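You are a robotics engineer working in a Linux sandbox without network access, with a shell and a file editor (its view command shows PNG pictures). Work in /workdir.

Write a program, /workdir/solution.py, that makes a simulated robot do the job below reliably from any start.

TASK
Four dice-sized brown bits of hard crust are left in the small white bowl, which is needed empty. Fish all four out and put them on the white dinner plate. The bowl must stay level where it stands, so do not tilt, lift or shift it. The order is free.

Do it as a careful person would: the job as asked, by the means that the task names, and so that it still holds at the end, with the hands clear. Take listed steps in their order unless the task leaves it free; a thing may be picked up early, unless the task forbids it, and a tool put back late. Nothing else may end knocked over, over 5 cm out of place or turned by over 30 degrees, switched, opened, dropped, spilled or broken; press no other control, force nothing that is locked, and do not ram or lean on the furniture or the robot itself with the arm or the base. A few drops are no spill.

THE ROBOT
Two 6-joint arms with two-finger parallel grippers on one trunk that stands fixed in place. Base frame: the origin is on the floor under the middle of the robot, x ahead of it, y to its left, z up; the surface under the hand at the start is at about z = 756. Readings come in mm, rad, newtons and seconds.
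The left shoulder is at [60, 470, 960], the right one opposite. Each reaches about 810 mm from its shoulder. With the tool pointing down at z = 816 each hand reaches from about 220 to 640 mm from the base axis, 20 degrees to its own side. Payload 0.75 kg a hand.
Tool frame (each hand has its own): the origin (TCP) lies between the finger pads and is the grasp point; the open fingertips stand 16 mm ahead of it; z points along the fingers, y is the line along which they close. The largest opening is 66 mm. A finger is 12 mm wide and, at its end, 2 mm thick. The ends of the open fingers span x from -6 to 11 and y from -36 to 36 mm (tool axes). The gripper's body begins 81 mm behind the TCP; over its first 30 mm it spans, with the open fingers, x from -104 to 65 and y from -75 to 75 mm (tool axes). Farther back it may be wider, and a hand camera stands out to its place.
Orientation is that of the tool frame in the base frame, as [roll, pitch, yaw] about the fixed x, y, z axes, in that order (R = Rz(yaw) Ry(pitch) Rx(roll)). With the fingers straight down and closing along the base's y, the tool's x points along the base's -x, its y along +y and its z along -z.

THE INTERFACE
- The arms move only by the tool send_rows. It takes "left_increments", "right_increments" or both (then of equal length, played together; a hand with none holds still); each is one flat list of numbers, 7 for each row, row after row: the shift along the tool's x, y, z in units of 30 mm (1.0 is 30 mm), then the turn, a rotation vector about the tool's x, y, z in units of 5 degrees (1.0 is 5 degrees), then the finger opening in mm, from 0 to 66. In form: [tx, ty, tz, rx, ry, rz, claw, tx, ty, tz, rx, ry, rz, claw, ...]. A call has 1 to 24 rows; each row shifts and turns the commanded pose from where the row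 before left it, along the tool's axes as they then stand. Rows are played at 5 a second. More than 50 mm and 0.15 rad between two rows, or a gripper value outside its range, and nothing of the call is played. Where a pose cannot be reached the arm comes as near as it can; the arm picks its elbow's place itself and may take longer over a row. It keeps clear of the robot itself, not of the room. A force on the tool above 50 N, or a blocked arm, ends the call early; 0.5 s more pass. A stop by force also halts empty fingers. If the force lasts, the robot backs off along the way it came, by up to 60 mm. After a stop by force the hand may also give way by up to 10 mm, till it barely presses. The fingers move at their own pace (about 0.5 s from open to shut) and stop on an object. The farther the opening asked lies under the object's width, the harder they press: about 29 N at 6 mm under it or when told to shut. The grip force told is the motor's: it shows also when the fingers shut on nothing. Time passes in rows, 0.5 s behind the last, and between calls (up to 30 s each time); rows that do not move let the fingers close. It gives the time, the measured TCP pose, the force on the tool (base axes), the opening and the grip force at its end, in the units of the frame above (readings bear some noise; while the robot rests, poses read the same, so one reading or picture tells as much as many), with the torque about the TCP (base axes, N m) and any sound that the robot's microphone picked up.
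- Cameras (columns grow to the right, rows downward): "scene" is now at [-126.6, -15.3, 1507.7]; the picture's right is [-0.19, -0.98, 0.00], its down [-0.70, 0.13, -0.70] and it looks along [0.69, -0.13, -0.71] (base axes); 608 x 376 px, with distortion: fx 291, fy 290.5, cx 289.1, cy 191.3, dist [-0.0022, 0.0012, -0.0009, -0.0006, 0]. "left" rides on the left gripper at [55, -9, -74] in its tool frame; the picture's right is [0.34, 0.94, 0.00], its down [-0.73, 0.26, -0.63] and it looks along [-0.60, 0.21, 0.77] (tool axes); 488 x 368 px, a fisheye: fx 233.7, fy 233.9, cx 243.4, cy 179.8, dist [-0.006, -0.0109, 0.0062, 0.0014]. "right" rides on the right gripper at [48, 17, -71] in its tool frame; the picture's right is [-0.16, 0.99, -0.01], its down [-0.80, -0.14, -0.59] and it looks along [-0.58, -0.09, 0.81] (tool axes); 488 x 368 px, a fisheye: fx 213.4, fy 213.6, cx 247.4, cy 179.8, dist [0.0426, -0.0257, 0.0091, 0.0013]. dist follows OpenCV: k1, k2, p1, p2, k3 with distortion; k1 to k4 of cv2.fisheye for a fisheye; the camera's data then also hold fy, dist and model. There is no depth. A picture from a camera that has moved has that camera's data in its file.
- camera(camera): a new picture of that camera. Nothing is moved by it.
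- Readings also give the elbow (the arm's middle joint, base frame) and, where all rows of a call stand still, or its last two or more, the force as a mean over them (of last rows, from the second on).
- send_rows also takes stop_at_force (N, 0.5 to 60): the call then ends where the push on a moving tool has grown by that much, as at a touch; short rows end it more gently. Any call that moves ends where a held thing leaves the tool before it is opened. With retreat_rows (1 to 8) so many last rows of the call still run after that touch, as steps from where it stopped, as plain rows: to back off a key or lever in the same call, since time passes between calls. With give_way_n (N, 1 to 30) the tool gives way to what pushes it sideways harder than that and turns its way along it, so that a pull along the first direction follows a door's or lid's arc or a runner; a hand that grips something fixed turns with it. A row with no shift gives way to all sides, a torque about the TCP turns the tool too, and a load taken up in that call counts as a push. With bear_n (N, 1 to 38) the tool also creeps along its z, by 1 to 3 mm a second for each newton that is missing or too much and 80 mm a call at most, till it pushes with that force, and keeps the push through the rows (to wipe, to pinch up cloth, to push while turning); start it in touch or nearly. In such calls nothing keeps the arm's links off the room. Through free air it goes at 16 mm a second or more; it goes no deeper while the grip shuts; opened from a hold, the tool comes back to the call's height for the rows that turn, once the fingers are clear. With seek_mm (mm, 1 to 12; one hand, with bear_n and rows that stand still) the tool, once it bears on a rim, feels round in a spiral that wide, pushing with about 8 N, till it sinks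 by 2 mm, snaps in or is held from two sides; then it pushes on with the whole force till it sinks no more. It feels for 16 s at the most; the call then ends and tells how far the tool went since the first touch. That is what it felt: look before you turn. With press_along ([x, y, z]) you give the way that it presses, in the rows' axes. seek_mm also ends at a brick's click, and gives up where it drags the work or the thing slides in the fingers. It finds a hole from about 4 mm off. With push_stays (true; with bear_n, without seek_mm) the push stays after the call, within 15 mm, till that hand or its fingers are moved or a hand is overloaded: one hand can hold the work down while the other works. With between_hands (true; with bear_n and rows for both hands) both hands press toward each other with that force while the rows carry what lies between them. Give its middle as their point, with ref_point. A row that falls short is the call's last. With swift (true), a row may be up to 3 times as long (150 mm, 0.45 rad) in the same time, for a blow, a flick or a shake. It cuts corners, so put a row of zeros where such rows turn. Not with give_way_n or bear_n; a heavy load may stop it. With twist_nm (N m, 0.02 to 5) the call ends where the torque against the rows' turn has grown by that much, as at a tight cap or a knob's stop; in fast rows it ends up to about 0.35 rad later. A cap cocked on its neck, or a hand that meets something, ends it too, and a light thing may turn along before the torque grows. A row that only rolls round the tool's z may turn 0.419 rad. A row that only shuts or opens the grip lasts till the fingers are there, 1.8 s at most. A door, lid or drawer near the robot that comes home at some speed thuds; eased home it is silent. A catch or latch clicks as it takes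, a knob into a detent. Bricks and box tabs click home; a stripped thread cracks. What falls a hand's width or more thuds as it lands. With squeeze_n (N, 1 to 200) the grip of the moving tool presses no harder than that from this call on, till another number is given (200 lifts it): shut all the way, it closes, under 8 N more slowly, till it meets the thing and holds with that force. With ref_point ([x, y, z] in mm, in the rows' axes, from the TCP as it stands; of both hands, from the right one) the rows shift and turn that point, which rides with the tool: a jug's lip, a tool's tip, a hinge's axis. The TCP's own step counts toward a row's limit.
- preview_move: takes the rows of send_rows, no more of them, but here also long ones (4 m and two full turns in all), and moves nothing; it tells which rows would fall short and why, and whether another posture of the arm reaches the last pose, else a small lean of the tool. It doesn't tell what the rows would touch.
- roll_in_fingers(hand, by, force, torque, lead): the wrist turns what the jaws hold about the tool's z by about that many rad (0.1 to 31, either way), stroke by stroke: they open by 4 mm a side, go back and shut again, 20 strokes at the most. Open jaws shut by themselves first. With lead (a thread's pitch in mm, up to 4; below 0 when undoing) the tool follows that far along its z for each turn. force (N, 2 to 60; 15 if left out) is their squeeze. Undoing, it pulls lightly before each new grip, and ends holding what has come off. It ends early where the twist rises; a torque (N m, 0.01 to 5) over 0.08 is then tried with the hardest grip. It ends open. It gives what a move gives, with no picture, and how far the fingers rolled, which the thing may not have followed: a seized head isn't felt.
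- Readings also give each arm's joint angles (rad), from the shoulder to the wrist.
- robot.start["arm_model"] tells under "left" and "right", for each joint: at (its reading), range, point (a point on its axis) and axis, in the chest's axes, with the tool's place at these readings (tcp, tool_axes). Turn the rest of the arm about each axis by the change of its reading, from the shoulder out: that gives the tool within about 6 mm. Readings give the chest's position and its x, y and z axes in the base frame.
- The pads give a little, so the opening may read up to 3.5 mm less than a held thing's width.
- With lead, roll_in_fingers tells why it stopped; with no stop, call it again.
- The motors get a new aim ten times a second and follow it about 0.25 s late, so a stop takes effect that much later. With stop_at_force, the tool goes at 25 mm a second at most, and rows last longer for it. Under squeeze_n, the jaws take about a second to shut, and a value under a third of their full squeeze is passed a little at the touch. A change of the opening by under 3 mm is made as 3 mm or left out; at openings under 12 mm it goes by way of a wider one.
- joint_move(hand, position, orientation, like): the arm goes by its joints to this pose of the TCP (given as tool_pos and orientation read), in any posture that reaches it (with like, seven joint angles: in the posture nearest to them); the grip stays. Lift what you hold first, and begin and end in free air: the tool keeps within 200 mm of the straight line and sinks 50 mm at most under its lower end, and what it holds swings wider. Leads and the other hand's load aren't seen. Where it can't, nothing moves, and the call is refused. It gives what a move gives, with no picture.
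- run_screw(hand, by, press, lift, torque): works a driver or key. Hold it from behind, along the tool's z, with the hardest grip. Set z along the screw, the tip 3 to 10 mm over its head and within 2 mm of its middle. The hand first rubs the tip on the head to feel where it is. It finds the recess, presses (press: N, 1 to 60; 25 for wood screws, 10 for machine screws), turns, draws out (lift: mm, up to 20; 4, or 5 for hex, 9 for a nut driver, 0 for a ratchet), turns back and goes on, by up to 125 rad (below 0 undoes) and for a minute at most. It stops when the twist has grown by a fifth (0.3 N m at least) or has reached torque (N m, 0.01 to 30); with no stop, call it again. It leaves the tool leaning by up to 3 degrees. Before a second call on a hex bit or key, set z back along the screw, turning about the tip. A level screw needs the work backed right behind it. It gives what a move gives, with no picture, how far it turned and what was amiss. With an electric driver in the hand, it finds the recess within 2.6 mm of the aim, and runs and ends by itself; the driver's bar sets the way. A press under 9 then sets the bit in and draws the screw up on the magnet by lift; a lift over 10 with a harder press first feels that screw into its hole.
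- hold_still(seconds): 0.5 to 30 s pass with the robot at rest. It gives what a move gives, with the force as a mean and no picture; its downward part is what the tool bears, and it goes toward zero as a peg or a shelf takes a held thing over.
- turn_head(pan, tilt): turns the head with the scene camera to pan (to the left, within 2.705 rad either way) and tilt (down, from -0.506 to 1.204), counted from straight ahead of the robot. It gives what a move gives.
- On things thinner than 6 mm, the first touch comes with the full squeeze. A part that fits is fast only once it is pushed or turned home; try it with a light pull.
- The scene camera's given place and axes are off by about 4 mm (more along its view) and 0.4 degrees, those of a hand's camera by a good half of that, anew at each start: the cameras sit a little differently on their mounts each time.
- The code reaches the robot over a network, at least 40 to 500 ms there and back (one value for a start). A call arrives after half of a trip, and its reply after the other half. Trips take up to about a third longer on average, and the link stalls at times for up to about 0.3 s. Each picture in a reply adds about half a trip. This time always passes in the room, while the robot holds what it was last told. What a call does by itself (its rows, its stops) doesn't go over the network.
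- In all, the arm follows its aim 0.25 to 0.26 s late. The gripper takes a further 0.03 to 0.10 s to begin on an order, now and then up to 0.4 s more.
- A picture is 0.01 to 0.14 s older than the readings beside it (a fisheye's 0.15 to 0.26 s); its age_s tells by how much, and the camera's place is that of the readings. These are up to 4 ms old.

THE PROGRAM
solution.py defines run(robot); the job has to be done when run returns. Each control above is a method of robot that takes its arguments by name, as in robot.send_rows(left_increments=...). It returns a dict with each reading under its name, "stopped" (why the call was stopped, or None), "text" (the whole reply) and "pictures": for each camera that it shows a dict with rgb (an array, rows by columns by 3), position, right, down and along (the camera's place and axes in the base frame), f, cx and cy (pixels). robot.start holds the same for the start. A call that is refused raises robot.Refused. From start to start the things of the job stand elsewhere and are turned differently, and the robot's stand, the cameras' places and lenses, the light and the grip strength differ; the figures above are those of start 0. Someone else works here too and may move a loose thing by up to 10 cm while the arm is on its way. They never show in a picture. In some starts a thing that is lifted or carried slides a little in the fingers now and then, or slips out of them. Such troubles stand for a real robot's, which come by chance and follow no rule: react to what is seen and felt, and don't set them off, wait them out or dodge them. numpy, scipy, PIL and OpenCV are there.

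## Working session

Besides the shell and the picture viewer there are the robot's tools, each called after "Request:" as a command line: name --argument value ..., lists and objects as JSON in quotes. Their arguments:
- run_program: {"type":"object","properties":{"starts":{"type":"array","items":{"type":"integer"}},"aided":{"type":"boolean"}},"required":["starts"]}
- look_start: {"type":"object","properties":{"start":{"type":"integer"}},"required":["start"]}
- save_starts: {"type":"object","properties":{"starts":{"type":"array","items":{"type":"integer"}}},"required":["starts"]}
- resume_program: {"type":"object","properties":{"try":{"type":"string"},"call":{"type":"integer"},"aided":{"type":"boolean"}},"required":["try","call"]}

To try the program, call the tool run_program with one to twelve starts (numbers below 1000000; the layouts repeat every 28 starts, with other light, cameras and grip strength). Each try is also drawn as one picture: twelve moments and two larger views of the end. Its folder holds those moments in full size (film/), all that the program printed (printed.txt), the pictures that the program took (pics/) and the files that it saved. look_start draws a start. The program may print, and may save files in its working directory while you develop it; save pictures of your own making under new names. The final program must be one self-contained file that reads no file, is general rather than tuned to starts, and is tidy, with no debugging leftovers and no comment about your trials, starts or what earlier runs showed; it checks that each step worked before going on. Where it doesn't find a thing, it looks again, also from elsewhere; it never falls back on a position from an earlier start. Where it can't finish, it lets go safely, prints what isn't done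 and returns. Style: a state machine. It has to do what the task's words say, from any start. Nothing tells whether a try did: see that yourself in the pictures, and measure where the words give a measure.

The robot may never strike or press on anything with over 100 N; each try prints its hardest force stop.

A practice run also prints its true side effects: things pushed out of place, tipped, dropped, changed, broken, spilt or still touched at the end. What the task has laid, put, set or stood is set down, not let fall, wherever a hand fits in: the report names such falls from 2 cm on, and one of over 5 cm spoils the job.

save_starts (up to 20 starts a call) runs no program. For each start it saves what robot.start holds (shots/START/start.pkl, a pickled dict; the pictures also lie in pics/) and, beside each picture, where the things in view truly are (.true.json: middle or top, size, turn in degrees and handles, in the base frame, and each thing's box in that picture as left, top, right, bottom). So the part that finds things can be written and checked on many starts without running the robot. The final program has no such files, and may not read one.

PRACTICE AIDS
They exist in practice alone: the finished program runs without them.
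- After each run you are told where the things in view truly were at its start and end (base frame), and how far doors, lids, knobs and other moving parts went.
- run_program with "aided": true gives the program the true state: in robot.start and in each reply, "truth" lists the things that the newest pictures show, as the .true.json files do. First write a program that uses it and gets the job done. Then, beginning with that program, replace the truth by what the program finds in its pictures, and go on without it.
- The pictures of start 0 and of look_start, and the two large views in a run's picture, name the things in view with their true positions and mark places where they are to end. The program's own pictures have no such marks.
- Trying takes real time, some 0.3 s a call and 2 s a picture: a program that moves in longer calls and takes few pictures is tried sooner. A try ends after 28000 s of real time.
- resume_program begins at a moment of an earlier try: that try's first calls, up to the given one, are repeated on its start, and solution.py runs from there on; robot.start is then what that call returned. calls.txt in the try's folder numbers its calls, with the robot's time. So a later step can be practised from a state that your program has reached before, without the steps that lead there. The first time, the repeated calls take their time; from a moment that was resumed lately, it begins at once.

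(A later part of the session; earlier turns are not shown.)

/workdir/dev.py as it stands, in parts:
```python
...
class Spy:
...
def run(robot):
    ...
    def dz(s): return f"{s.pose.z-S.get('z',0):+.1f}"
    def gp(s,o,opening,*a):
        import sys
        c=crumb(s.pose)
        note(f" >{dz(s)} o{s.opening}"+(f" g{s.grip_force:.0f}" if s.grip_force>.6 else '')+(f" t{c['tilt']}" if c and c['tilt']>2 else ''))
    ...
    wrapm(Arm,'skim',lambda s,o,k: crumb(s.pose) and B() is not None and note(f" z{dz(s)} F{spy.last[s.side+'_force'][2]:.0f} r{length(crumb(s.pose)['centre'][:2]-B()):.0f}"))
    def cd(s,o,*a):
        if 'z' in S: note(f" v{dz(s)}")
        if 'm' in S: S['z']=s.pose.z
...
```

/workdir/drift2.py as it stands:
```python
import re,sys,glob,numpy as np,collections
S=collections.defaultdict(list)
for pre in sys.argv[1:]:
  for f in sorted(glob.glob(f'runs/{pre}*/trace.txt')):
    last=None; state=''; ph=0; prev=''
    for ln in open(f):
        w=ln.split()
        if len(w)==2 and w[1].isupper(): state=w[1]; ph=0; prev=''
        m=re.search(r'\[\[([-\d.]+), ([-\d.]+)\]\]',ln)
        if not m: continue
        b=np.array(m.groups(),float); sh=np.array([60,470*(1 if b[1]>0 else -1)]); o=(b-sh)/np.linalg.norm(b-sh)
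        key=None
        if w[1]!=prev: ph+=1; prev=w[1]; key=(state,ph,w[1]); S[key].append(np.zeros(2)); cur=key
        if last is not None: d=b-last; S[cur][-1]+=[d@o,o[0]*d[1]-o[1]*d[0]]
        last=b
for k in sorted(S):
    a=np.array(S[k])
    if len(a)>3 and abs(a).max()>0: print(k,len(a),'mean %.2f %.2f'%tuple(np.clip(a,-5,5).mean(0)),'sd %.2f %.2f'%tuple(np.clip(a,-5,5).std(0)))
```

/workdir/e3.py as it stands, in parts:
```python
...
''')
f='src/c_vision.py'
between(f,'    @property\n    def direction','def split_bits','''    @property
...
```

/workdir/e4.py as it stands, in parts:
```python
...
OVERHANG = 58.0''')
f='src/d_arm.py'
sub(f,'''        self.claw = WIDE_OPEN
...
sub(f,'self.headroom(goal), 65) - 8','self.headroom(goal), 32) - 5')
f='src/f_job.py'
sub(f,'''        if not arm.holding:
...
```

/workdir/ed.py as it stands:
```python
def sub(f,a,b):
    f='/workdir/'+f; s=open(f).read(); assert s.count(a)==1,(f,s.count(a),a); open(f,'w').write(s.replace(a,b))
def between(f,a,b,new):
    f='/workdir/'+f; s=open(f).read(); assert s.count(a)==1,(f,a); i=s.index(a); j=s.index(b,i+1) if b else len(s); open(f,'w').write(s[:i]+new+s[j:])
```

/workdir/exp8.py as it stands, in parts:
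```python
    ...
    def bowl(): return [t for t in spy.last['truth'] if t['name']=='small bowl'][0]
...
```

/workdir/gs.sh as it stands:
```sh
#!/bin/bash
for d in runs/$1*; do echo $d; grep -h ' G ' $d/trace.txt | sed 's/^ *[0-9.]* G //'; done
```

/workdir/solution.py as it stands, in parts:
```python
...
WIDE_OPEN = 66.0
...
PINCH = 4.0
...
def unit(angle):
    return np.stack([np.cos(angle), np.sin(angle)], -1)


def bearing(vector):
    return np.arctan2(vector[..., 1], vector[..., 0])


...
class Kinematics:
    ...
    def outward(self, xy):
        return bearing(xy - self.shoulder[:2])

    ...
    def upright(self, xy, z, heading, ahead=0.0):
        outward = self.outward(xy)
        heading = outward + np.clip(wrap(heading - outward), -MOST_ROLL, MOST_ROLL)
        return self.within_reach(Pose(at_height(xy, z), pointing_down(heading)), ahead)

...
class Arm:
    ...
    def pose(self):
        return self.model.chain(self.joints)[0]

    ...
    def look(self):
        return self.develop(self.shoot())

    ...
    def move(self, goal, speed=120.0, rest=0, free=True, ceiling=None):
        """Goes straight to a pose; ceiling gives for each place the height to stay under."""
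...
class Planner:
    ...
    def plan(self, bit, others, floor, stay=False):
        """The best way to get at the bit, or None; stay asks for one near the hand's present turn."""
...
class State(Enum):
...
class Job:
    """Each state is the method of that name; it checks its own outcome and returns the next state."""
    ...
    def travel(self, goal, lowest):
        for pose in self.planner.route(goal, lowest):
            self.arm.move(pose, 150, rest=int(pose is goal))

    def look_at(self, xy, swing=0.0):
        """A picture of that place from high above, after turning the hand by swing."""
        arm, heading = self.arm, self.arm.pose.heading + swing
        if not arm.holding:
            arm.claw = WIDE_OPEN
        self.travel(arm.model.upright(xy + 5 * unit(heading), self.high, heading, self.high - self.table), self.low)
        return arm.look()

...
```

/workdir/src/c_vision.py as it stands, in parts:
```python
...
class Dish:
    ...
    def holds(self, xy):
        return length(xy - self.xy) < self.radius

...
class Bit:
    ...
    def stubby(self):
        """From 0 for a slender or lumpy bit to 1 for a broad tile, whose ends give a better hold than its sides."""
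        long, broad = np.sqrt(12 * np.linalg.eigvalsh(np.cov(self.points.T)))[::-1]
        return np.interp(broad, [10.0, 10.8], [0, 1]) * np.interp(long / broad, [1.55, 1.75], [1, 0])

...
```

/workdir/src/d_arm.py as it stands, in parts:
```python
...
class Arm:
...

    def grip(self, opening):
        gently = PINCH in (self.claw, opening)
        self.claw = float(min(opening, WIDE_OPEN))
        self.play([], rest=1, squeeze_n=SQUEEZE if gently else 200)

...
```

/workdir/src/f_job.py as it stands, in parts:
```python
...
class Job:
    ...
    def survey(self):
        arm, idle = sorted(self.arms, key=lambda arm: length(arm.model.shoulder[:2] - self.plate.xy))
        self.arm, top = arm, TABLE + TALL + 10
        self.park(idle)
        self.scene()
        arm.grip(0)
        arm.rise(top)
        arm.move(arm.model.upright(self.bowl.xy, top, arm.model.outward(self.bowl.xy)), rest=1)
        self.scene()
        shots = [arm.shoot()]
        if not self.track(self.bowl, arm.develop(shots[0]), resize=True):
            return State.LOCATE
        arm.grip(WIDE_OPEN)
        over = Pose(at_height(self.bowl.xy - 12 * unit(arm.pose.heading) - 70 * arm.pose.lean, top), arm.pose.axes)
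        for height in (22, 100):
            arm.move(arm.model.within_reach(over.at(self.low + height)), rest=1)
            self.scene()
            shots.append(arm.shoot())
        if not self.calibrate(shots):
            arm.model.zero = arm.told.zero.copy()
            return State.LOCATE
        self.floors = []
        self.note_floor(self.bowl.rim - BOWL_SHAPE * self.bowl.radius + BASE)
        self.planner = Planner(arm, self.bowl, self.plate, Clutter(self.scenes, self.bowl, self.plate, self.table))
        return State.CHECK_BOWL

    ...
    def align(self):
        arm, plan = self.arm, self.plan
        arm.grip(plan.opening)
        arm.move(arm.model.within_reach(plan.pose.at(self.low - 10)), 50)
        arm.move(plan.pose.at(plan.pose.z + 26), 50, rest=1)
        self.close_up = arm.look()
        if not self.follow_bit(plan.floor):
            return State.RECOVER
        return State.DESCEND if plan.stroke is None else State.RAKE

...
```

Request:
run_program --starts '[21,22,23,24,25]' --aided true

```text
start 21: the program crashed; ended at 53 s after 47 calls; force stops 0; side effects: mixing bowl is still touched; crust crumb is still touched; picture: runs/027_start21/film.png
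truly, at the start (base frame, mm): crumb of crust middle [371.0, 79.0, 764.0], turned 27.0 degrees; dinner plate middle [595.0, 236.0, 769.0], turned -9.0 degrees; crumb of crust middle [372.0, 125.0, 764.0], turned -94.0 degrees; crumb of crust middle [335.0, 66.0, 764.0], turned -28.0 degrees; crumb of crust middle [320.0, 107.0, 764.0], turned -175.0 degrees; small bowl middle [346.0, 95.0, 785.0], turned 93.0 degrees; badge press lever middle [618.0, 47.0, 873.0], turned to -0.0 degrees (shut 0.0, open 21.0); nail polish cap middle [554.0, -153.0, 813.0], turned -89.0 degrees; nail polish bottle middle [554.0, -153.0, 779.0], turned -89.0 degrees; badge blank middle [591.0, -81.0, 761.0], turned -79.0 degrees; blank coaster middle [379.0, 324.0, 759.0], turned 115.0 degrees; top coat cap middle [616.0, -194.0, 813.0], turned -84.0 degrees; gel polish cap middle [655.0, -131.0, 813.0], turned -90.0 degrees; badge blank middle [653.0, -50.0, 761.0], turned -100.0 degrees; eraser middle [399.0, 443.0, 762.0], turned -4.0 degrees; top coat bottle middle [616.0, -194.0, 779.0], turned -84.0 degrees
truly, at the end (base frame, mm): dinner plate middle [595.0, 236.0, 769.0], turned -9.0 degrees; crumb of crust middle [371.0, 125.0, 764.0], turned -94.0 degrees; crumb of crust middle [335.0, 66.0, 764.0], turned -30.0 degrees; crumb of crust middle [320.0, 106.0, 764.0], turned -175.0 degrees; small bowl middle [346.0, 94.0, 785.0], turned 93.0 degrees; blank coaster middle [379.0, 324.0, 759.0], turned 115.0 degrees; badge blank middle [591.0, -81.0, 761.0], turned -79.0 degrees; badge press lever middle [618.0, 47.0, 873.0], turned to -0.0 degrees (shut 0.0, open 21.0); nail polish bottle middle [554.0, -153.0, 779.0], turned -89.0 degrees; nail polish cap middle [554.0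, -153.0, 813.0], turned -89.0 degrees; badge blank middle [653.0, -50.0, 761.0], turned -100.0 degrees; badge press middle [661.0, 51.0, 826.0], turned -84.0 degrees; desk top drawer middle [441.0, 366.0, 585.0], slid to 67.3 (shut 0.0, open 447.0); gel polish bottle middle [655.0, -131.0, 779.0], turned -90.0 degrees; eraser middle [399.0, 443.0, 762.0], turned -4.0 degrees; gel polish cap middle [655.0, -131.0, 813.0], turned -90.0 degrees
truly, parts that move: badge press lever turns from 0 (shut) to 21 (open) degrees: -0 at the start, -0 to -0 on the way, -0 at the end; label maker v key slides from 0 (shut) to 2 (open) mm: -0 at the start, -0 to -0 on the way, -0 at the end; label maker delete button slides from 0 (shut) to 2 (open) mm: -0 at the start, -0 to -0 on the way, -0 at the end; desk top drawer slides from 0 (shut) to 447 (open) mm: 67.3 at the start, 67.3 to 67.3 on the way, 67.3 at the end
Traceback (most recent call last):
  File "solution.py", line 1400, in run
    spy.job=Job(spy); spy.job.run()
                      ~~~~~~~~~~~^^
  File "solution.py", line 949, in run
    state = getattr(self, state.name.lower())()
  File "solution.py", line 1381, in d2
    try: out=(od if self.plan.stroke is None else ork)(self); return out
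             ~~~~~~~~~~~~~~~~~~~~~~~~~~~~~~~~~~~~~~~~~^^^^^^
  File "solution.py", line 1328, in g
    def g(self): spy.state=st.name; spy.say(st.name); return f(self)
                                                             ~^^^^^^
  File "solution.py", line 1195, in descend
    arm.creep_down(arm.pose.at(floor), felt=True)
    ~~~~~~~~~~~~~~^^^^^^^^^^^^^^^^^^^^^^^^^^^^^^^
  File "solution.py", line 1322, in g
    out=f(self,*a,**k); after(self,out,*a,**k); return out
                        ~~~~~^^^^^^^^^^^^^^^^^
TypeError: run.<locals>.cd() got an unexpected keyword argument 'felt'

start 22: the program crashed; ended at 53 s after 50 calls; force stops 0; side effects: mixing bowl is still touched; picture: runs/027_start22/film.png
truly, at the start (base frame, mm): crumb of crust middle [388.0, 31.0, 759.0], turned -139.0 degrees; dinner plate middle [574.0, 168.0, 764.0], turned 2.0 degrees; crumb of crust middle [360.0, 62.0, 759.0], turned 102.0 degrees; crumb of crust middle [340.0, 14.0, 759.0], turned 33.0 degrees; crumb of crust middle [326.0, 45.0, 760.0], turned 96.0 degrees; small bowl middle [357.0, 41.0, 781.0], turned 118.0 degrees; nail polish cap middle [518.0, -219.0, 808.0], turned -61.0 degrees; badge press lever middle [601.0, 0.0, 869.0], turned to -0.0 degrees (shut 0.0, open 21.0); badge blank middle [522.0, -124.0, 756.0], turned -74.0 degrees; gel polish cap middle [580.0, -201.0, 808.0], turned -80.0 degrees; nail polish bottle middle [518.0, -219.0, 775.0], turned -61.0 degrees; gel polish bottle middle [580.0, -201.0, 775.0], turned -80.0 degrees; badge blank middle [627.0, -126.0, 756.0], turned -132.0 degrees; top coat cap middle [617.0, -251.0, 808.0], turned -131.0 degrees; badge press middle [644.0, 1.0, 822.0], turned -89.0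 degrees; blank coaster middle [412.0, 290.0, 755.0], turned 46.0 degrees
truly, at the end (base frame, mm): crumb of crust middle [388.0, 32.0, 759.0], turned -139.0 degrees; dinner plate middle [574.0, 168.0, 764.0], turned 2.0 degrees; crumb of crust middle [358.0, 65.0, 759.0], turned 102.0 degrees; crumb of crust middle [326.0, 46.0, 760.0], turned 96.0 degrees; small bowl middle [357.0, 41.0, 781.0], turned 118.0 degrees; blank coaster middle [412.0, 290.0, 755.0], turned 46.0 degrees; badge blank middle [522.0, -124.0, 756.0], turned -74.0 degrees; badge press lever middle [601.0, 0.0, 869.0], turned to -0.0 degrees (shut 0.0, open 21.0); badge press middle [644.0, 1.0, 822.0], turned -89.0 degrees; nail polish bottle middle [518.0, -219.0, 775.0], turned -61.0 degrees; nail polish cap middle [518.0, -219.0, 808.0], turned -61.0 degrees; badge blank middle [627.0, -126.0, 756.0], turned -132.0 degrees; gel polish bottle middle [580.0, -201.0, 775.0], turned -80.0 degrees; gel polish cap middle [580.0, -201.0, 808.0], turned -80.0 degrees; eraser middle [387.0, 424.0, 757.0], turned -75.0 degrees; desk top drawer middle [518.0, 333.0, 580.0], slid to 0.0 (shut 0.0, open 447.0)
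truly, parts that move: badge press lever turns from 0 (shut) to 21 (open) degrees: -0 at the start, -0 to -0 on the way, -0 at the end; label maker z key slides from 0 (shut) to 2 (open) mm: -0 at the start, -0 to -0 on the way, -0 at the end; label maker a key slides from 0 (shut) to 2 (open) mm: -0 at the start, -0 to -0 on the way, -0 at the end; label maker s key slides from 0 (shut) to 2 (open) mm: -0 at the start, -0 to -0 on the way, -0 at the end; label maker delete button slides from 0 (shut) to 2 (open) mm: -0 at the start, -0 to -0 on the way, -0 at the end; label maker r key slides from 0 (shut) to 2 (open) mm: -0 at the start, -0 to -0 on the way, -0 at the end; desk top drawer slides from 0 (shut) to 447 (open) mm: 0 at the start, 0 to 0 on the way, 0 at the end
Traceback (most recent call last):
  File "solution.py", line 1400, in run
    spy.job=Job(spy); spy.job.run()
                      ~~~~~~~~~~~^^
  File "solution.py", line 949, in run
    state = getattr(self, state.name.lower())()
  File "solution.py", line 1381, in d2
    try: out=(od if self.plan.stroke is None else ork)(self); return out
             ~~~~~~~~~~~~~~~~~~~~~~~~~~~~~~~~~~~~~~~~~^^^^^^
  File "solution.py", line 1328, in g
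    def g(self): spy.state=st.name; spy.say(st.name); return f(self)
                                                             ~^^^^^^
  File "solution.py", line 1195, in descend
    arm.creep_down(arm.pose.at(floor), felt=True)
    ~~~~~~~~~~~~~~^^^^^^^^^^^^^^^^^^^^^^^^^^^^^^^
  File "solution.py", line 1322, in g
    out=f(self,*a,**k); after(self,out,*a,**k); return out
                        ~~~~~^^^^^^^^^^^^^^^^^
TypeError: run.<locals>.cd() got an unexpected keyword argument 'felt'

start 23: the program crashed; ended at 49 s after 50 calls; force stops 0; side effects: mixing bowl is still touched; crust crumb is still touched; picture: runs/027_start23/film.png
truly, at the start (base frame, mm): crumb of crust middle [368.0, 139.0, 761.0], turned -103.0 degrees; dinner plate middle [585.0, 142.0, 765.0], turned 85.0 degrees; crumb of crust middle [355.0, 169.0, 762.0], turned -161.0 degrees; crumb of crust middle [330.0, 139.0, 762.0], turned 96.0 degrees; crumb of crust middle [317.0, 172.0, 762.0], turned 46.0 degrees; small bowl middle [345.0, 150.0, 785.0], turned 103.0 degrees; crumpled paper middle [341.0, 461.0, 776.0], turned 113.0 degrees; eraser middle [396.0, 395.0, 759.0], turned -71.0 degrees; whiteboard eraser middle [449.0, 490.0, 768.0], turned -70.0 degrees; badge press lever middle [611.0, -29.0, 870.0], turned to -0.0 degrees (shut 0.0, open 21.0); glue stick cap middle [611.0, 441.0, 830.0], turned -92.0 degrees; badge blank middle [527.0, -118.0, 758.0], turned -29.0 degrees; crumpled paper middle [345.0, 551.0, 776.0], turned 88.0 degrees; tape roll middle [533.0, 504.0, 761.0], turned -92.0 degrees; blank coaster middle [446.0, 279.0, 756.0], turned 138.0 degrees; glue stick middle [611.0, 441.0, 791.0], turned -92.0 degrees
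truly, at the end (base frame, mm): crumb of crust middle [368.0, 139.0, 761.0], turned -103.0 degrees; dinner plate middle [585.0, 142.0, 765.0], turned 85.0 degrees; crumb of crust middle [355.0, 169.0, 762.0], turned -161.0 degrees; crumb of crust middle [330.0, 139.0, 762.0], turned 96.0 degrees; crumb of crust middle [317.0, 172.0, 762.0], turned 46.0 degrees; small bowl middle [345.0, 150.0, 785.0], turned 103.0 degrees; blank coaster middle [446.0, 279.0, 756.0], turned 138.0 degrees; eraser middle [396.0, 395.0, 759.0], turned -71.0 degrees; desk top drawer middle [463.0, 311.0, 582.0], slid to 83.5 (shut 0.0, open 447.0); crumpled paper middle [341.0, 461.0, 776.0], turned 113.0 degrees; badge blank middle [527.0, -118.0, 758.0], turned -29.0 degrees; badge press lever middle [611.0, -29.0, 870.0], turned to -0.0 degrees (shut 0.0, open 21.0); whiteboard eraser middle [449.0, 490.0, 768.0], turned -70.0 degrees; badge press middle [654.0, -31.0, 823.0], turned -92.0 degrees; top coat cap middle [575.0, -268.0, 810.0], turned -92.0 degrees; nail polish cap middle [552.0, -207.0, 810.0], turned -92.0 degrees
truly, parts that move: badge press lever turns from 0 (shut) to 21 (open) degrees: -0 at the start, -0 to -0 on the way, -0 at the end; label maker a key slides from 0 (shut) to 2 (open) mm: -0 at the start, -0 to -0 on the way, -0 at the end; label maker s key slides from 0 (shut) to 2 (open) mm: -0 at the start, -0 to -0 on the way, -0 at the end; label maker d key slides from 0 (shut) to 2 (open) mm: -0 at the start, -0 to -0 on the way, -0 at the end; label maker f key slides from 0 (shut) to 2 (open) mm: -0 at the start, -0 to -0 on the way, -0 at the end; desk top drawer slides from 0 (shut) to 447 (open) mm: 83.5 at the start, 83.5 to 83.5 on the way,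 83.5 at the end
Traceback (most recent call last):
  File "solution.py", line 1400, in run
    spy.job=Job(spy); spy.job.run()
                      ~~~~~~~~~~~^^
  File "solution.py", line 949, in run
    state = getattr(self, state.name.lower())()
  File "solution.py", line 1381, in d2
    try: out=(od if self.plan.stroke is None else ork)(self); return out
             ~~~~~~~~~~~~~~~~~~~~~~~~~~~~~~~~~~~~~~~~~^^^^^^
  File "solution.py", line 1328, in g
    def g(self): spy.state=st.name; spy.say(st.name); return f(self)
                                                             ~^^^^^^
  File "solution.py", line 1195, in descend
    arm.creep_down(arm.pose.at(floor), felt=True)
    ~~~~~~~~~~~~~~^^^^^^^^^^^^^^^^^^^^^^^^^^^^^^^
  File "solution.py", line 1322, in g
    out=f(self,*a,**k); after(self,out,*a,**k); return out
                        ~~~~~^^^^^^^^^^^^^^^^^
TypeError: run.<locals>.cd() got an unexpected keyword argument 'felt'

start 24: the program crashed; ended at 53 s after 49 calls; force stops 0; side effects: mixing bowl is still touched; picture: runs/027_start24/film.png
truly, at the start (base frame, mm): crumb of crust middle [393.0, 83.0, 773.0], turned -35.0 degrees; dinner plate middle [618.0, 257.0, 777.0], turned -93.0 degrees; crumb of crust middle [372.0, 115.0, 773.0], turned 133.0 degrees; crumb of crust middle [350.0, 55.0, 773.0], turned 81.0 degrees; crumb of crust middle [340.0, 88.0, 773.0], turned -16.0 degrees; small bowl middle [358.0, 88.0, 796.0], turned 116.0 degrees; blank coaster middle [437.0, 356.0, 768.0], turned 116.0 degrees; nail polish cap middle [501.0, -112.0, 821.0], turned -40.0 degrees; badge press lever middle [597.0, 48.0, 882.0], turned to -0.0 degrees (shut 0.0, open 21.0); nail polish bottle middle [501.0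, -112.0, 788.0], turned -40.0 degrees; eraser middle [424.0, 501.0, 775.0], turned -63.0 degrees; top coat cap middle [525.0, -217.0, 821.0], turned -129.0 degrees; badge blank middle [530.0, -43.0, 769.0], turned -72.0 degrees; glue stick cap middle [625.0, 519.0, 841.0], turned -93.0 degrees; crumpled paper middle [361.0, 554.0, 787.0], turned 127.0 degrees; gel polish cap middle [583.0, -153.0, 821.0], turned -123.0 degrees
truly, at the end (base frame, mm): crumb of crust middle [393.0, 82.0, 773.0], turned -35.0 degrees; dinner plate middle [618.0, 257.0, 777.0], turned -93.0 degrees; crumb of crust middle [350.0, 55.0, 773.0], turned 81.0 degrees; crumb of crust middle [339.0, 89.0, 773.0], turned -16.0 degrees; small bowl middle [358.0, 88.0, 796.0], turned 116.0 degrees; badge blank middle [530.0, -43.0, 769.0], turned -72.0 degrees; nail polish bottle middle [501.0, -112.0, 788.0], turned -40.0 degrees; nail polish cap middle [501.0, -112.0, 821.0], turned -40.0 degrees; badge press lever middle [597.0, 48.0, 882.0], turned to -0.0 degrees (shut 0.0, open 21.0); blank coaster middle [437.0, 356.0, 768.0], turned 116.0 degrees; badge press middle [639.0, 57.0, 835.0], turned -77.0 degrees; badge blank middle [633.0, -53.0, 769.0], turned -109.0 degrees; gel polish bottle middle [583.0, -153.0, 788.0], turned -123.0 degrees; gel polish cap middle [583.0, -153.0, 821.0], turned -123.0 degrees; top coat cap middle [525.0, -217.0, 821.0], turned -129.0 degrees; top coat bottle middle [525.0, -217.0, 788.0], turned -129.0 degrees
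truly, parts that move: badge press lever turns from 0 (shut) to 21 (open) degrees: -0 at the start, -0 to -0 on the way, -0 at the end; label maker b key slides from 0 (shut) to 2 (open) mm: -0 at the start, -0 to -0 on the way, -0 at the end; label maker v key slides from 0 (shut) to 2 (open) mm: -0 at the start, -0 to -0 on the way, -0 at the end; label maker n key slides from 0 (shut) to 2 (open) mm: -0 at the start, -0 to -0 on the way, -0 at the end; label maker c key slides from 0 (shut) to 2 (open) mm: -0 at the start, -0 to -0 on the way, -0 at the end; label maker m key slides from 0 (shut) to 2 (open) mm: -0 at the start, -0 to -0 on the way, -0 at the end; label maker x key slides from 0 (shut) to 2 (open) mm: -0 at the start, -0 to -0 on the way, -0 at the end
Traceback (most recent call last):
  File "solution.py", line 1400, in run
    spy.job=Job(spy); spy.job.run()
                      ~~~~~~~~~~~^^
  File "solution.py", line 949, in run
    state = getattr(self, state.name.lower())()
  File "solution.py", line 1381, in d2
    try: out=(od if self.plan.stroke is None else ork)(self); return out
             ~~~~~~~~~~~~~~~~~~~~~~~~~~~~~~~~~~~~~~~~~^^^^^^
  File "solution.py", line 1328, in g
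    def g(self): spy.state=st.name; spy.say(st.name); return f(self)
                                                             ~^^^^^^
  File "solution.py", line 1195, in descend
    arm.creep_down(arm.pose.at(floor), felt=True)
    ~~~~~~~~~~~~~~^^^^^^^^^^^^^^^^^^^^^^^^^^^^^^^
  File "solution.py", line 1322, in g
    out=f(self,*a,**k); after(self,out,*a,**k); return out
                        ~~~~~^^^^^^^^^^^^^^^^^
TypeError: run.<locals>.cd() got an unexpected keyword argument 'felt'

start 25: the program crashed; ended at 106 s after 89 calls; force stops 0; side effects: mixing bowl is still touched; picture: runs/027_start25/film.png
truly, at the start (base frame, mm): crumb of crust middle [368.0, -175.0, 773.0], turned -79.0 degrees; dinner plate middle [576.0, -313.0, 776.0], turned 140.0 degrees; crumb of crust middle [392.0, -151.0, 772.0], turned 59.0 degrees; crumb of crust middle [340.0, -179.0, 773.0], turned 70.0 degrees; crumb of crust middle [369.0, -129.0, 773.0], turned -148.0 degrees; small bowl middle [368.0, -158.0, 796.0], turned 71.0 degrees; badge press lever middle [445.0, -447.0, 881.0], turned to -0.0 degrees (shut 0.0, open 21.0); badge press middle [480.0, -471.0, 834.0], turned -125.0 degrees; nail polish cap middle [278.0, -545.0, 821.0], turned -136.0 degrees; gel polish cap middle [309.0, -591.0, 821.0], turned -136.0 degrees; badge blank middle [322.0, -494.0, 769.0], turned -152.0 degrees; badge blank middle [389.0, -544.0, 769.0], turned -151.0 degrees; nail polish bottle middle [278.0, -545.0, 787.0], turned -136.0 degrees; badge blank middle [429.0, -586.0, 769.0], turned -160.0 degrees; top coat cap middle [252.0, -605.0, 821.0], turned -136.0 degrees; gel polish bottle middle [309.0, -591.0, 787.0], turned -136.0 degrees
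truly, at the end (base frame, mm): crumb of crust middle [368.0, -173.0, 773.0], turned -79.0 degrees; dinner plate middle [576.0, -313.0, 776.0], turned 140.0 degrees; crumb of crust middle [404.0, -179.0, 772.0], turned 59.0 degrees; crumb of crust middle [339.0, -179.0, 773.0], turned 70.0 degrees; crumb of crust middle [369.0, -129.0, 773.0], turned -149.0 degrees; small bowl middle [368.0, -158.0, 796.0], turned 71.0 degrees; blank coaster middle [537.0, -153.0, 767.0], turned 73.0 degrees; eraser middle [548.0, 10.0, 770.0], turned -85.0 degrees; crumpled paper middle [581.0, 95.0, 787.0], turned 67.0 degrees; desk top drawer middle [628.0, -167.0, 593.0], slid to 0.0 (shut 0.0, open 447.0); badge press lever middle [445.0, -447.0, 881.0], turned to -0.0 degrees (shut 0.0, open 21.0); badge blank middle [322.0, -494.0, 769.0], turned -152.0 degrees; badge press middle [480.0, -471.0, 834.0], turned -125.0 degrees; whiteboard eraser middle [697.0, 41.0, 779.0], turned -146.0 degrees; record player record player speed dial middle [618.0, 429.0, 877.0], turned to 0.0 degrees (shut 0.0, open 120.0); music keyboard top c key middle [344.0, 667.0, 835.0], slid to -0.0 (shut 0.0, open 6.0)
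truly, parts that move: badge press lever turns from 0 (shut) to 21 (open) degrees: -0 at the start, -0 to -0 on the way, -0 at the end; record player record player speed dial turns from 0 (shut) to 120 (open) degrees: 0 at the start, 0 to 0 on the way, 0 at the end; music keyboard top c key slides from 0 (shut) to 6 (open) mm: -0 at the start, -0 to -0 on the way, -0 at the end; music keyboard high b key slides from 0 (shut) to 6 (open) mm: -0 at the start, -0 to -0 on the way, -0 at the end; music keyboard high a key slides from 0 (shut) to 6 (open) mm: -0 at the start, -0 to -0 on the way, -0 at the end; music keyboard high a sharp key slides from 0 (shut) to 6 (open) mm: -0 at the start, -0 to -0 on the way, -0 at the end; desk top drawer slides from 0 (shut) to 447 (open) mm: 0 at the start, 0 to 0 on the way, 0 at the end
DESCEND was interrupted: stopped in row 1 (right hand): the held thing left the tool; the commanded pose is now the measured one
Traceback (most recent call last):
  File "solution.py", line 1400, in run
    spy.job=Job(spy); spy.job.run()
                      ~~~~~~~~~~~^^
  File "solution.py", line 949, in run
    state = getattr(self, state.name.lower())()
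  File "solution.py", line 1381, in d2
    try: out=(od if self.plan.stroke is None else ork)(self); return out
             ~~~~~~~~~~~~~~~~~~~~~~~~~~~~~~~~~~~~~~~~~^^^^^^
  File "solution.py", line 1328, in g
    def g(self): spy.state=st.name; spy.say(st.name); return f(self)
                                                             ~^^^^^^
  File "solution.py", line 1195, in descend
    arm.creep_down(arm.pose.at(floor), felt=True)
    ~~~~~~~~~~~~~~^^^^^^^^^^^^^^^^^^^^^^^^^^^^^^^
  File "solution.py", line 1322, in g
    out=f(self,*a,**k); after(self,out,*a,**k); return out
                        ~~~~~^^^^^^^^^^^^^^^^^
TypeError: run.<locals>.cd() got an unexpected keyword argument 'felt'
```

```bash
cd /workdir && ./gs.sh 027 | cut -c1-150; python drift2.py 027
```

```text
runs/027_start21
33s l14,3 w19/29 R5 c21x11 a-86 r33 $2 f-0 e1,1(1) ^+1.0 >+1.6 o19.9 =19.9 FAIL B1
runs/027_start22
31s l6,6 w17/27 R5 c19x11 a-82 r22 $4 f-2 e0,-1 ^+4.7 >+4.6 o18.6 =18.9 FAIL B0
runs/027_start23
29s l6,0 w21/34 R6 c22x12 a-89 r21 $-2 f-3 e-0,1 ^+1.5 >+1.3 o22.6 =22.6 FAIL B0
runs/027_start24
31s l3,-3 w17/30 R6 c18x12 a-88 r18 $-2 f-1 e1,1 ^+3.6 >+3.7 o18.9 =18.9 FAIL B0
runs/027_start25
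28s l-3,0 w17/30 R6 c19x12 a55 r15 $-2 f-2 e-2,-2 ^+1.6 =16.1 FAIL B0
86s l11,-3 w17/30 R5 c18x12 a80 r31 $0 f-2 e0,-2 ^+1.8 >+2.9 o18.8 =18.6 FAIL B0
('DESCEND', 1, 'g') 6 mean 0.13 -0.10 sd 0.30 0.23
```

```bash
cd /workdir && cat > /tmp/e.py <<'E'
import sys; sys.path.insert(0,'/workdir')
from ed import *
sub('dev.py','def cd(s,o,*a):','def cd(s,o,*a,**k):')
sub('dev.py','def gp(s,o,opening,*a):','def gp(s,o,opening,*a,**k):')
sub('src/d_arm.py','''    def grip(self, opening):
        gently = PINCH in (self.claw, opening)
''','''    def grip(self, opening, gently=True):
''')
sub('src/f_job.py','arm.grip(0)','arm.grip(0, gently=False)')
sub('src/f_job.py','arm.grip(WIDE_OPEN)','arm.grip(WIDE_OPEN, gently=False)')
sub('src/f_job.py','arm.grip(plan.opening)','arm.grip(plan.opening, gently=False)')
E
python /tmp/e.py; cat src/*.py dev.py > solution.py; echo 'Bit.stubby=1.6' >> solution.py
```

```text
(no output)
```

Request:
run_program --starts '[21]' --aided true

```text
start 21: the program ran to its end; ended at 502 s after 433 calls; force stops 0; side effects: none; picture: runs/028_start21/film.png
truly, at the start (base frame, mm): crumb of crust middle [371.0, 79.0, 764.0], turned 27.0 degrees; dinner plate middle [595.0, 236.0, 769.0], turned -9.0 degrees; crumb of crust middle [372.0, 125.0, 764.0], turned -94.0 degrees; crumb of crust middle [335.0, 66.0, 764.0], turned -28.0 degrees; crumb of crust middle [320.0, 107.0, 764.0], turned -175.0 degrees; small bowl middle [346.0, 95.0, 785.0], turned 93.0 degrees; badge press lever middle [618.0, 47.0, 873.0], turned to -0.0 degrees (shut 0.0, open 21.0); nail polish cap middle [554.0, -153.0, 813.0], turned -89.0 degrees; nail polish bottle middle [554.0, -153.0, 779.0], turned -89.0 degrees; badge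 blank middle [591.0, -81.0, 761.0], turned -79.0 degrees; blank coaster middle [379.0, 324.0, 759.0], turned 115.0 degrees; top coat cap middle [616.0, -194.0, 813.0], turned -84.0 degrees; gel polish cap middle [655.0, -131.0, 813.0], turned -90.0 degrees; badge blank middle [653.0, -50.0, 761.0], turned -100.0 degrees; eraser middle [399.0, 443.0, 762.0], turned -4.0 degrees; top coat bottle middle [616.0, -194.0, 779.0], turned -84.0 degrees
truly, at the end (base frame, mm): crumb of crust middle [569.0, 221.0, 767.0], turned -28.0 degrees; dinner plate middle [595.0, 234.0, 769.0], turned -9.0 degrees; crumb of crust middle [618.0, 244.0, 767.0], turned -77.0 degrees; crumb of crust middle [607.0, 211.0, 766.0], turned 55.0 degrees; crumb of crust middle [580.0, 251.0, 766.0], turned -127.0 degrees; small bowl middle [348.0, 94.0, 785.0], turned 92.0 degrees; badge press lever middle [618.0, 47.0, 873.0], turned to -0.0 degrees (shut 0.0, open 21.0); heat press start button middle [729.0, 254.0, 773.0], slid to -0.0 (shut 0.0, open 2.0); gold bangle middle [643.0, 422.0, 760.0], turned -84.0 degrees; badge press middle [661.0, 51.0, 826.0], turned -84.0 degrees; heat press platen middle [829.0, 310.0, 815.0], turned to -0.0 degrees (shut 0.0, open 80.0); blank coaster middle [379.0, 324.0, 759.0], turned 115.0 degrees; glue stick cap middle [553.0, 513.0, 833.0], turned -84.0 degrees; silver ring middle [771.0, 103.0, 760.0], turned -84.0 degrees; heat press middle [827.0, 310.0, 786.0], turned -84.0 degrees; glue stick middle [553.0, 513.0, 794.0], turned -84.0 degrees
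truly, parts that move: badge press lever turns from 0 (shut) to 21 (open) degrees: -0 at the start, -0 to -0 on the way, -0 at the end; label maker v key slides from 0 (shut) to 2 (open) mm: -0 at the start, -0 to -0 on the way, -0 at the end; label maker delete button slides from 0 (shut) to 2 (open) mm: -0 at the start, -0 to -0 on the way, -0 at the end; desk top drawer slides from 0 (shut) to 447 (open) mm: 67.3 at the start, 67.3 to 67.3 on the way, 67.3 at the end; heat press platen turns from 0 (shut) to 80 (open) degrees: -0 at the start, -0 to -0 on the way, -0 at the end; heat press start button slides from 0 (shut) to 2 (open) mm: -0 at the start, -0 to -0 on the way, -0 at the end
LIFT was interrupted: stopped in row 1 (left hand): the held thing left the tool; the commanded pose is now the measured one
LOCA1 APPR12 GRAS7 SET_4 RAKE4 bowl 2
```

```bash
cd /workdir && ./gs.sh 028 | cut -c1-150
```

```text
runs/028_start21
33s l17,0 w19/32 R5 c21x11 a-76 r32 $2 f+6 e1,-0 ^+1.7 >+2.2 o21.9 v+0.0 >-0.4 o4.1 =4.1 FAIL B0
68s l20,3 w19/29 R5 c19x13 a-58 r39 $6 f+2 e1,1 ^+1.3 >+0.4 o21.9 v-2.1 >+0.1 o16.3 g5 ^+3.2 o16.3 g4 =16.3 ok B0
128s l0,20 w16/0 R6 c19x13 a32 r31 $6 f-4 e-1,3 ^+1.4 z+5.5 F-7 r22 =0.0 raked B0
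156s l9,6 w18/28 R5 c19x13 a81 r24 $3 f-3 e1,0 ^+2.6(1) >+2.3 o20.7 v+0.1 >-0.4 o18.5 g3(1) ^+3.4 o18.5 g2 =18.5 ok B1
222s l0,-14 w14/0 R12 c21x11 a23 r18 $6 f+0 e-1,1 ^+1.0 z+2.1 F-6 r9 =0.0 raked B0
248s l0,0 w19/32 R7 c21x11 a83 r6 $5 f-1 e-1,-1 ^+3.3 >+3.9 o19.7 v+2.7 >-2.1 o24.8 v-2.6 >+0.1 o19.9 g3 t3(1) =16.2(3) FAIL B4
296s l23,6 w16/26 R4 c21x12 a-43 r43 $16 f+1 e-0,-2 ^+1.4 >+1.4 o17.2 v+1.2 >-0.1 o16.0 g4 ^+4.0 o3.9 g0 =3.9 FAIL B0
336s l11,-23 w13/0 R3 c21x12 a11 r43 $20 f+2 e-1,0 ^+1.6 z+5.1 F-7 r32(1) =0.0 raked B1
364s l11,20 w19/0 R5 c21x12 a-71 r35 $17 f+1 e0,-1 ^+3.4 z+5.0 F-7 r26 =0.0 raked B0
390s l11,6 w18/28 R6 c21x12 a-85 r28 $8 f+0 e0,-1 ^+1.5 >+1.7 o20.7 v+0.3 >-0.2 o18.2 g5 ^+3.9 o18.2 g4 =18.2 ok B0
448s l3,0 w11/24 R7 c21x11 a2 r13 $19 f+2 e-0,-0 ^+1.3 >+2.1 o11.7 v+0.4 >+0.0 o9.5 g7 ^+3.4 o9.5 g6 =9.5 ok B0
```

```bash
cd /workdir && cat > /tmp/e.py <<'E'
import sys; sys.path.insert(0,'/workdir')
from ed import *
sub('src/c_vision.py','np.interp(broad, [10.0, 10.8], [0, 1]) * np.interp(long / broad, [1.55, 1.75], [1, 0])','np.interp(broad, [8.8, 9.8], [0, 1]) * np.interp(long / broad, [1.58, 1.72], [1, 0])')
E
python /tmp/e.py; cat > drop.py <<'E'

_carry=Job.carry; _n=[0]; _rng=np.random.default_rng()
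def carry(s):
    if _n[0]>=DROPS or not s.bowl.holds(s.plan.bit.xy): return _carry(s)
    a=s.arm; d=unit(bearing(s.plate.xy-s.bowl.xy)+ANGLES[_n[0]]); _n[0]+=1
    xy=s.bowl.xy+d*(s.bowl.radius+GAPS[_n[0]-1])
    a.move(a.model.upright(xy,s.low,a.pose.heading),110,ceiling=s.ceiling)
    a.grip(26); a.grip(PINCH)
    return State.RECOVER
Job.carry=carry
E
cat src/*.py dev.py drop.py > solution.py; cat >> solution.py <<'E'
DROPS=4; ANGLES=[0.5,-0.4,0.1,0.9]; GAPS=[50,40,45,25]
def search(s):
    xy=np.mean(s.slips,axis=0)
    for sw in (0,1.5,1.5): s.look_at(xy,sw)
    for p in s.slips:
        s.travel(s.arm.model.upright(p,s.low,s.arm.model.outward(p)),s.low); s.arm.look()
    return State.WITHDRAW
Job.search=search
E
```

```text
(no output)
```

Request:
run_program --starts '[22,25,26]' --aided true

```text
start 22: the program ran to its end; ended at 272 s after 228 calls; force stops 0; side effects: none; picture: runs/029_start22/film.png
truly, at the start (base frame, mm): crumb of crust middle [388.0, 31.0, 759.0], turned -139.0 degrees; dinner plate middle [574.0, 168.0, 764.0], turned 2.0 degrees; crumb of crust middle [360.0, 62.0, 759.0], turned 102.0 degrees; crumb of crust middle [340.0, 14.0, 759.0], turned 33.0 degrees; crumb of crust middle [326.0, 45.0, 760.0], turned 96.0 degrees; small bowl middle [357.0, 41.0, 781.0], turned 118.0 degrees; nail polish cap middle [518.0, -219.0, 808.0], turned -61.0 degrees; badge press lever middle [601.0, 0.0, 869.0], turned to -0.0 degrees (shut 0.0, open 21.0); badge blank middle [522.0, -124.0, 756.0], turned -74.0 degrees; gel polish cap middle [580.0, -201.0, 808.0], turned -80.0 degrees; nail polish bottle middle [518.0, -219.0, 775.0], turned -61.0 degrees; gel polish bottle middle [580.0, -201.0, 775.0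], turned -80.0 degrees; badge blank middle [627.0, -126.0, 756.0], turned -132.0 degrees; top coat cap middle [617.0, -251.0, 808.0], turned -131.0 degrees; badge press middle [644.0, 1.0, 822.0], turned -89.0 degrees; blank coaster middle [412.0, 290.0, 755.0], turned 46.0 degrees
truly, at the end (base frame, mm): crumb of crust middle [460.0, 48.0, 755.0], turned -166.0 degrees; dinner plate middle [574.0, 168.0, 764.0], turned 2.0 degrees; crumb of crust middle [414.0, 145.0, 756.0], turned 97.0 degrees; crumb of crust middle [449.0, 116.0, 756.0], turned 37.0 degrees; crumb of crust middle [371.0, 134.0, 756.0], turned 87.0 degrees; small bowl middle [358.0, 41.0, 781.0], turned 117.0 degrees; blank coaster middle [412.0, 290.0, 755.0], turned 46.0 degrees; badge press lever middle [598.0, -31.0, 869.0], turned to -0.0 degrees (shut 0.0, open 21.0); eraser middle [387.0, 424.0, 757.0], turned -75.0 degrees; badge blank middle [522.0, -124.0, 756.0], turned -74.0 degrees; badge press middle [640.0, -20.0, 822.0], turned -76.0 degrees; nail polish cap middle [518.0, -219.0, 808.0], turned -61.0 degrees; nail polish bottle middle [518.0, -219.0, 775.0], turned -61.0 degrees; crumpled paper middle [308.0, 483.0, 774.0], turned 131.0 degrees; heat press start button middle [729.0, 198.0, 769.0], slid to -0.0 (shut 0.0, open 2.0); badge blank middle [627.0, -126.0, 756.0], turned -132.0 degrees
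truly, parts that move: badge press lever turns from 0 (shut) to 21 (open) degrees: -0 at the start, -0 to -0 on the way, -0 at the end; label maker z key slides from 0 (shut) to 2 (open) mm: -0 at the start, -0 to -0 on the way, -0 at the end; label maker a key slides from 0 (shut) to 2 (open) mm: -0 at the start, -0 to -0 on the way, -0 at the end; label maker s key slides from 0 (shut) to 2 (open) mm: -0 at the start, -0 to -0 on the way, -0 at the end; label maker delete button slides from 0 (shut) to 2 (open) mm: -0 at the start, -0 to -0 on the way, -0 at the end; label maker r key slides from 0 (shut) to 2 (open) mm: -0 at the start, -0 to -0 on the way, -0 at the end; desk top drawer slides from 0 (shut) to 447 (open) mm: 0 at the start, 0 to 0 on the way, 0 at the end; heat press start button slides from 0 (shut) to 2 (open) mm: -0 at the start, -0 to -0 on the way, -0 at the end
LOCA1 APPR5 GRAS4 RAKE1 SEAR1 bowl 1

start 25: the program ran to its end; ended at 242 s after 214 calls; force stops 0; side effects: none; picture: runs/029_start25/film.png
truly, at the start (base frame, mm): crumb of crust middle [368.0, -175.0, 773.0], turned -79.0 degrees; dinner plate middle [576.0, -313.0, 776.0], turned 140.0 degrees; crumb of crust middle [392.0, -151.0, 772.0], turned 59.0 degrees; crumb of crust middle [340.0, -179.0, 773.0], turned 70.0 degrees; crumb of crust middle [369.0, -129.0, 773.0], turned -148.0 degrees; small bowl middle [368.0, -158.0, 796.0], turned 71.0 degrees; badge press lever middle [445.0, -447.0, 881.0], turned to -0.0 degrees (shut 0.0, open 21.0); badge press middle [480.0, -471.0, 834.0], turned -125.0 degrees; nail polish cap middle [278.0, -545.0, 821.0], turned -136.0 degrees; gel polish cap middle [309.0, -591.0, 821.0], turned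 -136.0 degrees; badge blank middle [322.0, -494.0, 769.0], turned -152.0 degrees; badge blank middle [389.0, -544.0, 769.0], turned -151.0 degrees; nail polish bottle middle [278.0, -545.0, 787.0], turned -136.0 degrees; badge blank middle [429.0, -586.0, 769.0], turned -160.0 degrees; top coat cap middle [252.0, -605.0, 821.0], turned -136.0 degrees; gel polish bottle middle [309.0, -591.0, 787.0], turned -136.0 degrees
truly, at the end (base frame, mm): crumb of crust middle [477.0, -178.0, 767.0], turned -94.0 degrees; dinner plate middle [576.0, -313.0, 776.0], turned 140.0 degrees; crumb of crust middle [466.0, -222.0, 768.0], turned 63.0 degrees; crumb of crust middle [422.0, -254.0, 769.0], turned 63.0 degrees; crumb of crust middle [475.0, -144.0, 769.0], turned -132.0 degrees; small bowl middle [367.0, -157.0, 796.0], turned 71.0 degrees; blank coaster middle [537.0, -153.0, 767.0], turned 73.0 degrees; eraser middle [548.0, 10.0, 770.0], turned -85.0 degrees; crumpled paper middle [581.0, 95.0, 787.0], turned 67.0 degrees; glue stick cap middle [766.0, -115.0, 841.0], turned -136.0 degrees; badge press lever middle [445.0, -447.0, 881.0], turned to -0.0 degrees (shut 0.0, open 21.0); whiteboard eraser middle [697.0, 41.0, 779.0], turned -146.0 degrees; glue stick middle [766.0, -115.0, 802.0], turned -136.0 degrees; tape roll middle [753.0, -16.0, 772.0], turned -136.0 degrees; crumpled paper middle [649.0, 148.0, 787.0], turned 44.0 degrees; badge press middle [480.0, -471.0, 834.0], turned -125.0 degrees
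truly, parts that move: badge press lever turns from 0 (shut) to 21 (open) degrees: -0 at the start, -0 to -0 on the way, -0 at the end; record player record player speed dial turns from 0 (shut) to 120 (open) degrees: 0 at the start, 0 to 0 on the way, 0 at the end; music keyboard top c key slides from 0 (shut) to 6 (open) mm: -0 at the start, -0 to -0 on the way, -0 at the end; music keyboard high b key slides from 0 (shut) to 6 (open) mm: -0 at the start, -0 to -0 on the way, -0 at the end; music keyboard high a key slides from 0 (shut) to 6 (open) mm: -0 at the start, -0 to -0 on the way, -0 at the end; music keyboard high a sharp key slides from 0 (shut) to 6 (open) mm: -0 at the start, -0 to -0 on the way, -0 at the end; desk top drawer slides from 0 (shut) to 447 (open) mm: 0 at the start, 0 to 0 on the way, 0 at the end; heat press start button slides from 0 (shut) to 2 (open) mm: -0 at the start, -0 to -0 on the way, -0 at the end
LOCA1 APPR5 GRAS4 SEAR1 bowl 1

start 26: the program ran to its end; ended at 557 s after 466 calls; force stops 2, the hardest at 50 N; side effects: none; picture: runs/029_start26/film.png
truly, at the start (base frame, mm): crumb of crust middle [366.0, 131.0, 778.0], turned 159.0 degrees; dinner plate middle [616.0, 277.0, 782.0], turned 17.0 degrees; crumb of crust middle [357.0, 169.0, 778.0], turned -119.0 degrees; crumb of crust middle [311.0, 146.0, 778.0], turned 9.0 degrees; crumb of crust middle [329.0, 180.0, 778.0], turned 149.0 degrees; small bowl middle [342.0, 161.0, 801.0], turned 75.0 degrees; blank coaster middle [360.0, 403.0, 772.0], turned 59.0 degrees; badge press lever middle [577.0, 50.0, 886.0], turned to -0.0 degrees (shut 0.0, open 21.0); crumpled paper middle [294.0, 500.0, 792.0], turned 119.0 degrees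; eraser middle [397.0, 487.0, 775.0], turned -54.0 degrees; nail polish cap middle [540.0, -138.0, 826.0], turned -26.0 degrees; nail polish bottle middle [540.0, -138.0, 793.0], turned -26.0 degrees; badge blank middle [584.0, -58.0, 774.0], turned -23.0 degrees; whiteboard eraser middle [408.0, 590.0, 784.0], turned -96.0 degrees; glue stick cap middle [573.0, 543.0, 846.0], turned -86.0 degrees; top coat cap middle [616.0, -166.0, 826.0], turned -86.0 degrees
truly, at the end (base frame, mm): crumb of crust middle [446.0, 216.0, 773.0], turned 174.0 degrees; dinner plate middle [616.0, 277.0, 782.0], turned 17.0 degrees; crumb of crust middle [423.0, 254.0, 774.0], turned -123.0 degrees; crumb of crust middle [392.0, 260.0, 774.0], turned -149.0 degrees; small bowl middle [363.0, 164.0, 801.0], turned 70.0 degrees; blank coaster middle [360.0, 403.0, 772.0], turned 59.0 degrees; badge press lever middle [577.0, 50.0, 886.0], turned to -0.0 degrees (shut 0.0, open 21.0); eraser middle [397.0, 487.0, 775.0], turned -54.0 degrees; crumpled paper middle [294.0, 500.0, 792.0], turned 119.0 degrees; badge press middle [619.0, 61.0, 839.0], turned -75.0 degrees; glue stick cap middle [573.0, 543.0, 846.0], turned -86.0 degrees; glue stick middle [573.0, 543.0, 807.0], turned -86.0 degrees; whiteboard eraser middle [408.0, 590.0, 784.0], turned -96.0 degrees; gold bangle middle [660.0, 449.0, 774.0], turned -86.0 degrees; tape roll middle [488.0, 597.0, 788.0], turned -86.0 degrees; heat press start button middle [741.0, 280.0, 786.0], slid to -0.0 (shut 0.0, open 2.0)
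truly, parts that move: badge press lever turns from 0 (shut) to 21 (open) degrees: -0 at the start, -0 to -0 on the way, -0 at the end; label maker z key slides from 0 (shut) to 2 (open) mm: -0 at the start, -0 to -0 on the way, -0 at the end; label maker delete button slides from 0 (shut) to 2 (open) mm: -0 at the start, -0 to -0 on the way, -0 at the end; label maker d key slides from 0 (shut) to 2 (open) mm: -0 at the start, -0 to -0 on the way, -0 at the end; desk top drawer slides from 0 (shut) to 447 (open) mm: 46.1 at the start, 46.1 to 46.1 on the way, 46.1 at the end; label maker v key slides from 0 (shut) to 2 (open) mm: -0 at the start, -0 to -0 on the way, -0 at the end; label maker c key slides from 0 (shut) to 2 (open) mm: -0 at the start, -0 to -0 on the way, -0 at the end; heat press start button slides from 0 (shut) to 2 (open) mm: -0 at the start, -0 to -0 on the way, -0 at the end
LIFT was interrupted: stopped in row 2 (left hand): the held thing left the tool; the commanded pose is now the measured one
GRASP was interrupted: stopped in row 1 (left hand): the force on the tool passed its limit at 50 N (the readings are from after the stop); the commanded pose is now the measured one
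GRASP was interrupted: stopped in row 1 (left hand): the force on the tool passed its limit at 50 N (the readings are from after the stop); the commanded pose is now the measured one
LOCA1 APPR14 GRAS7 RAKE5 SEAR1 bowl 21
```

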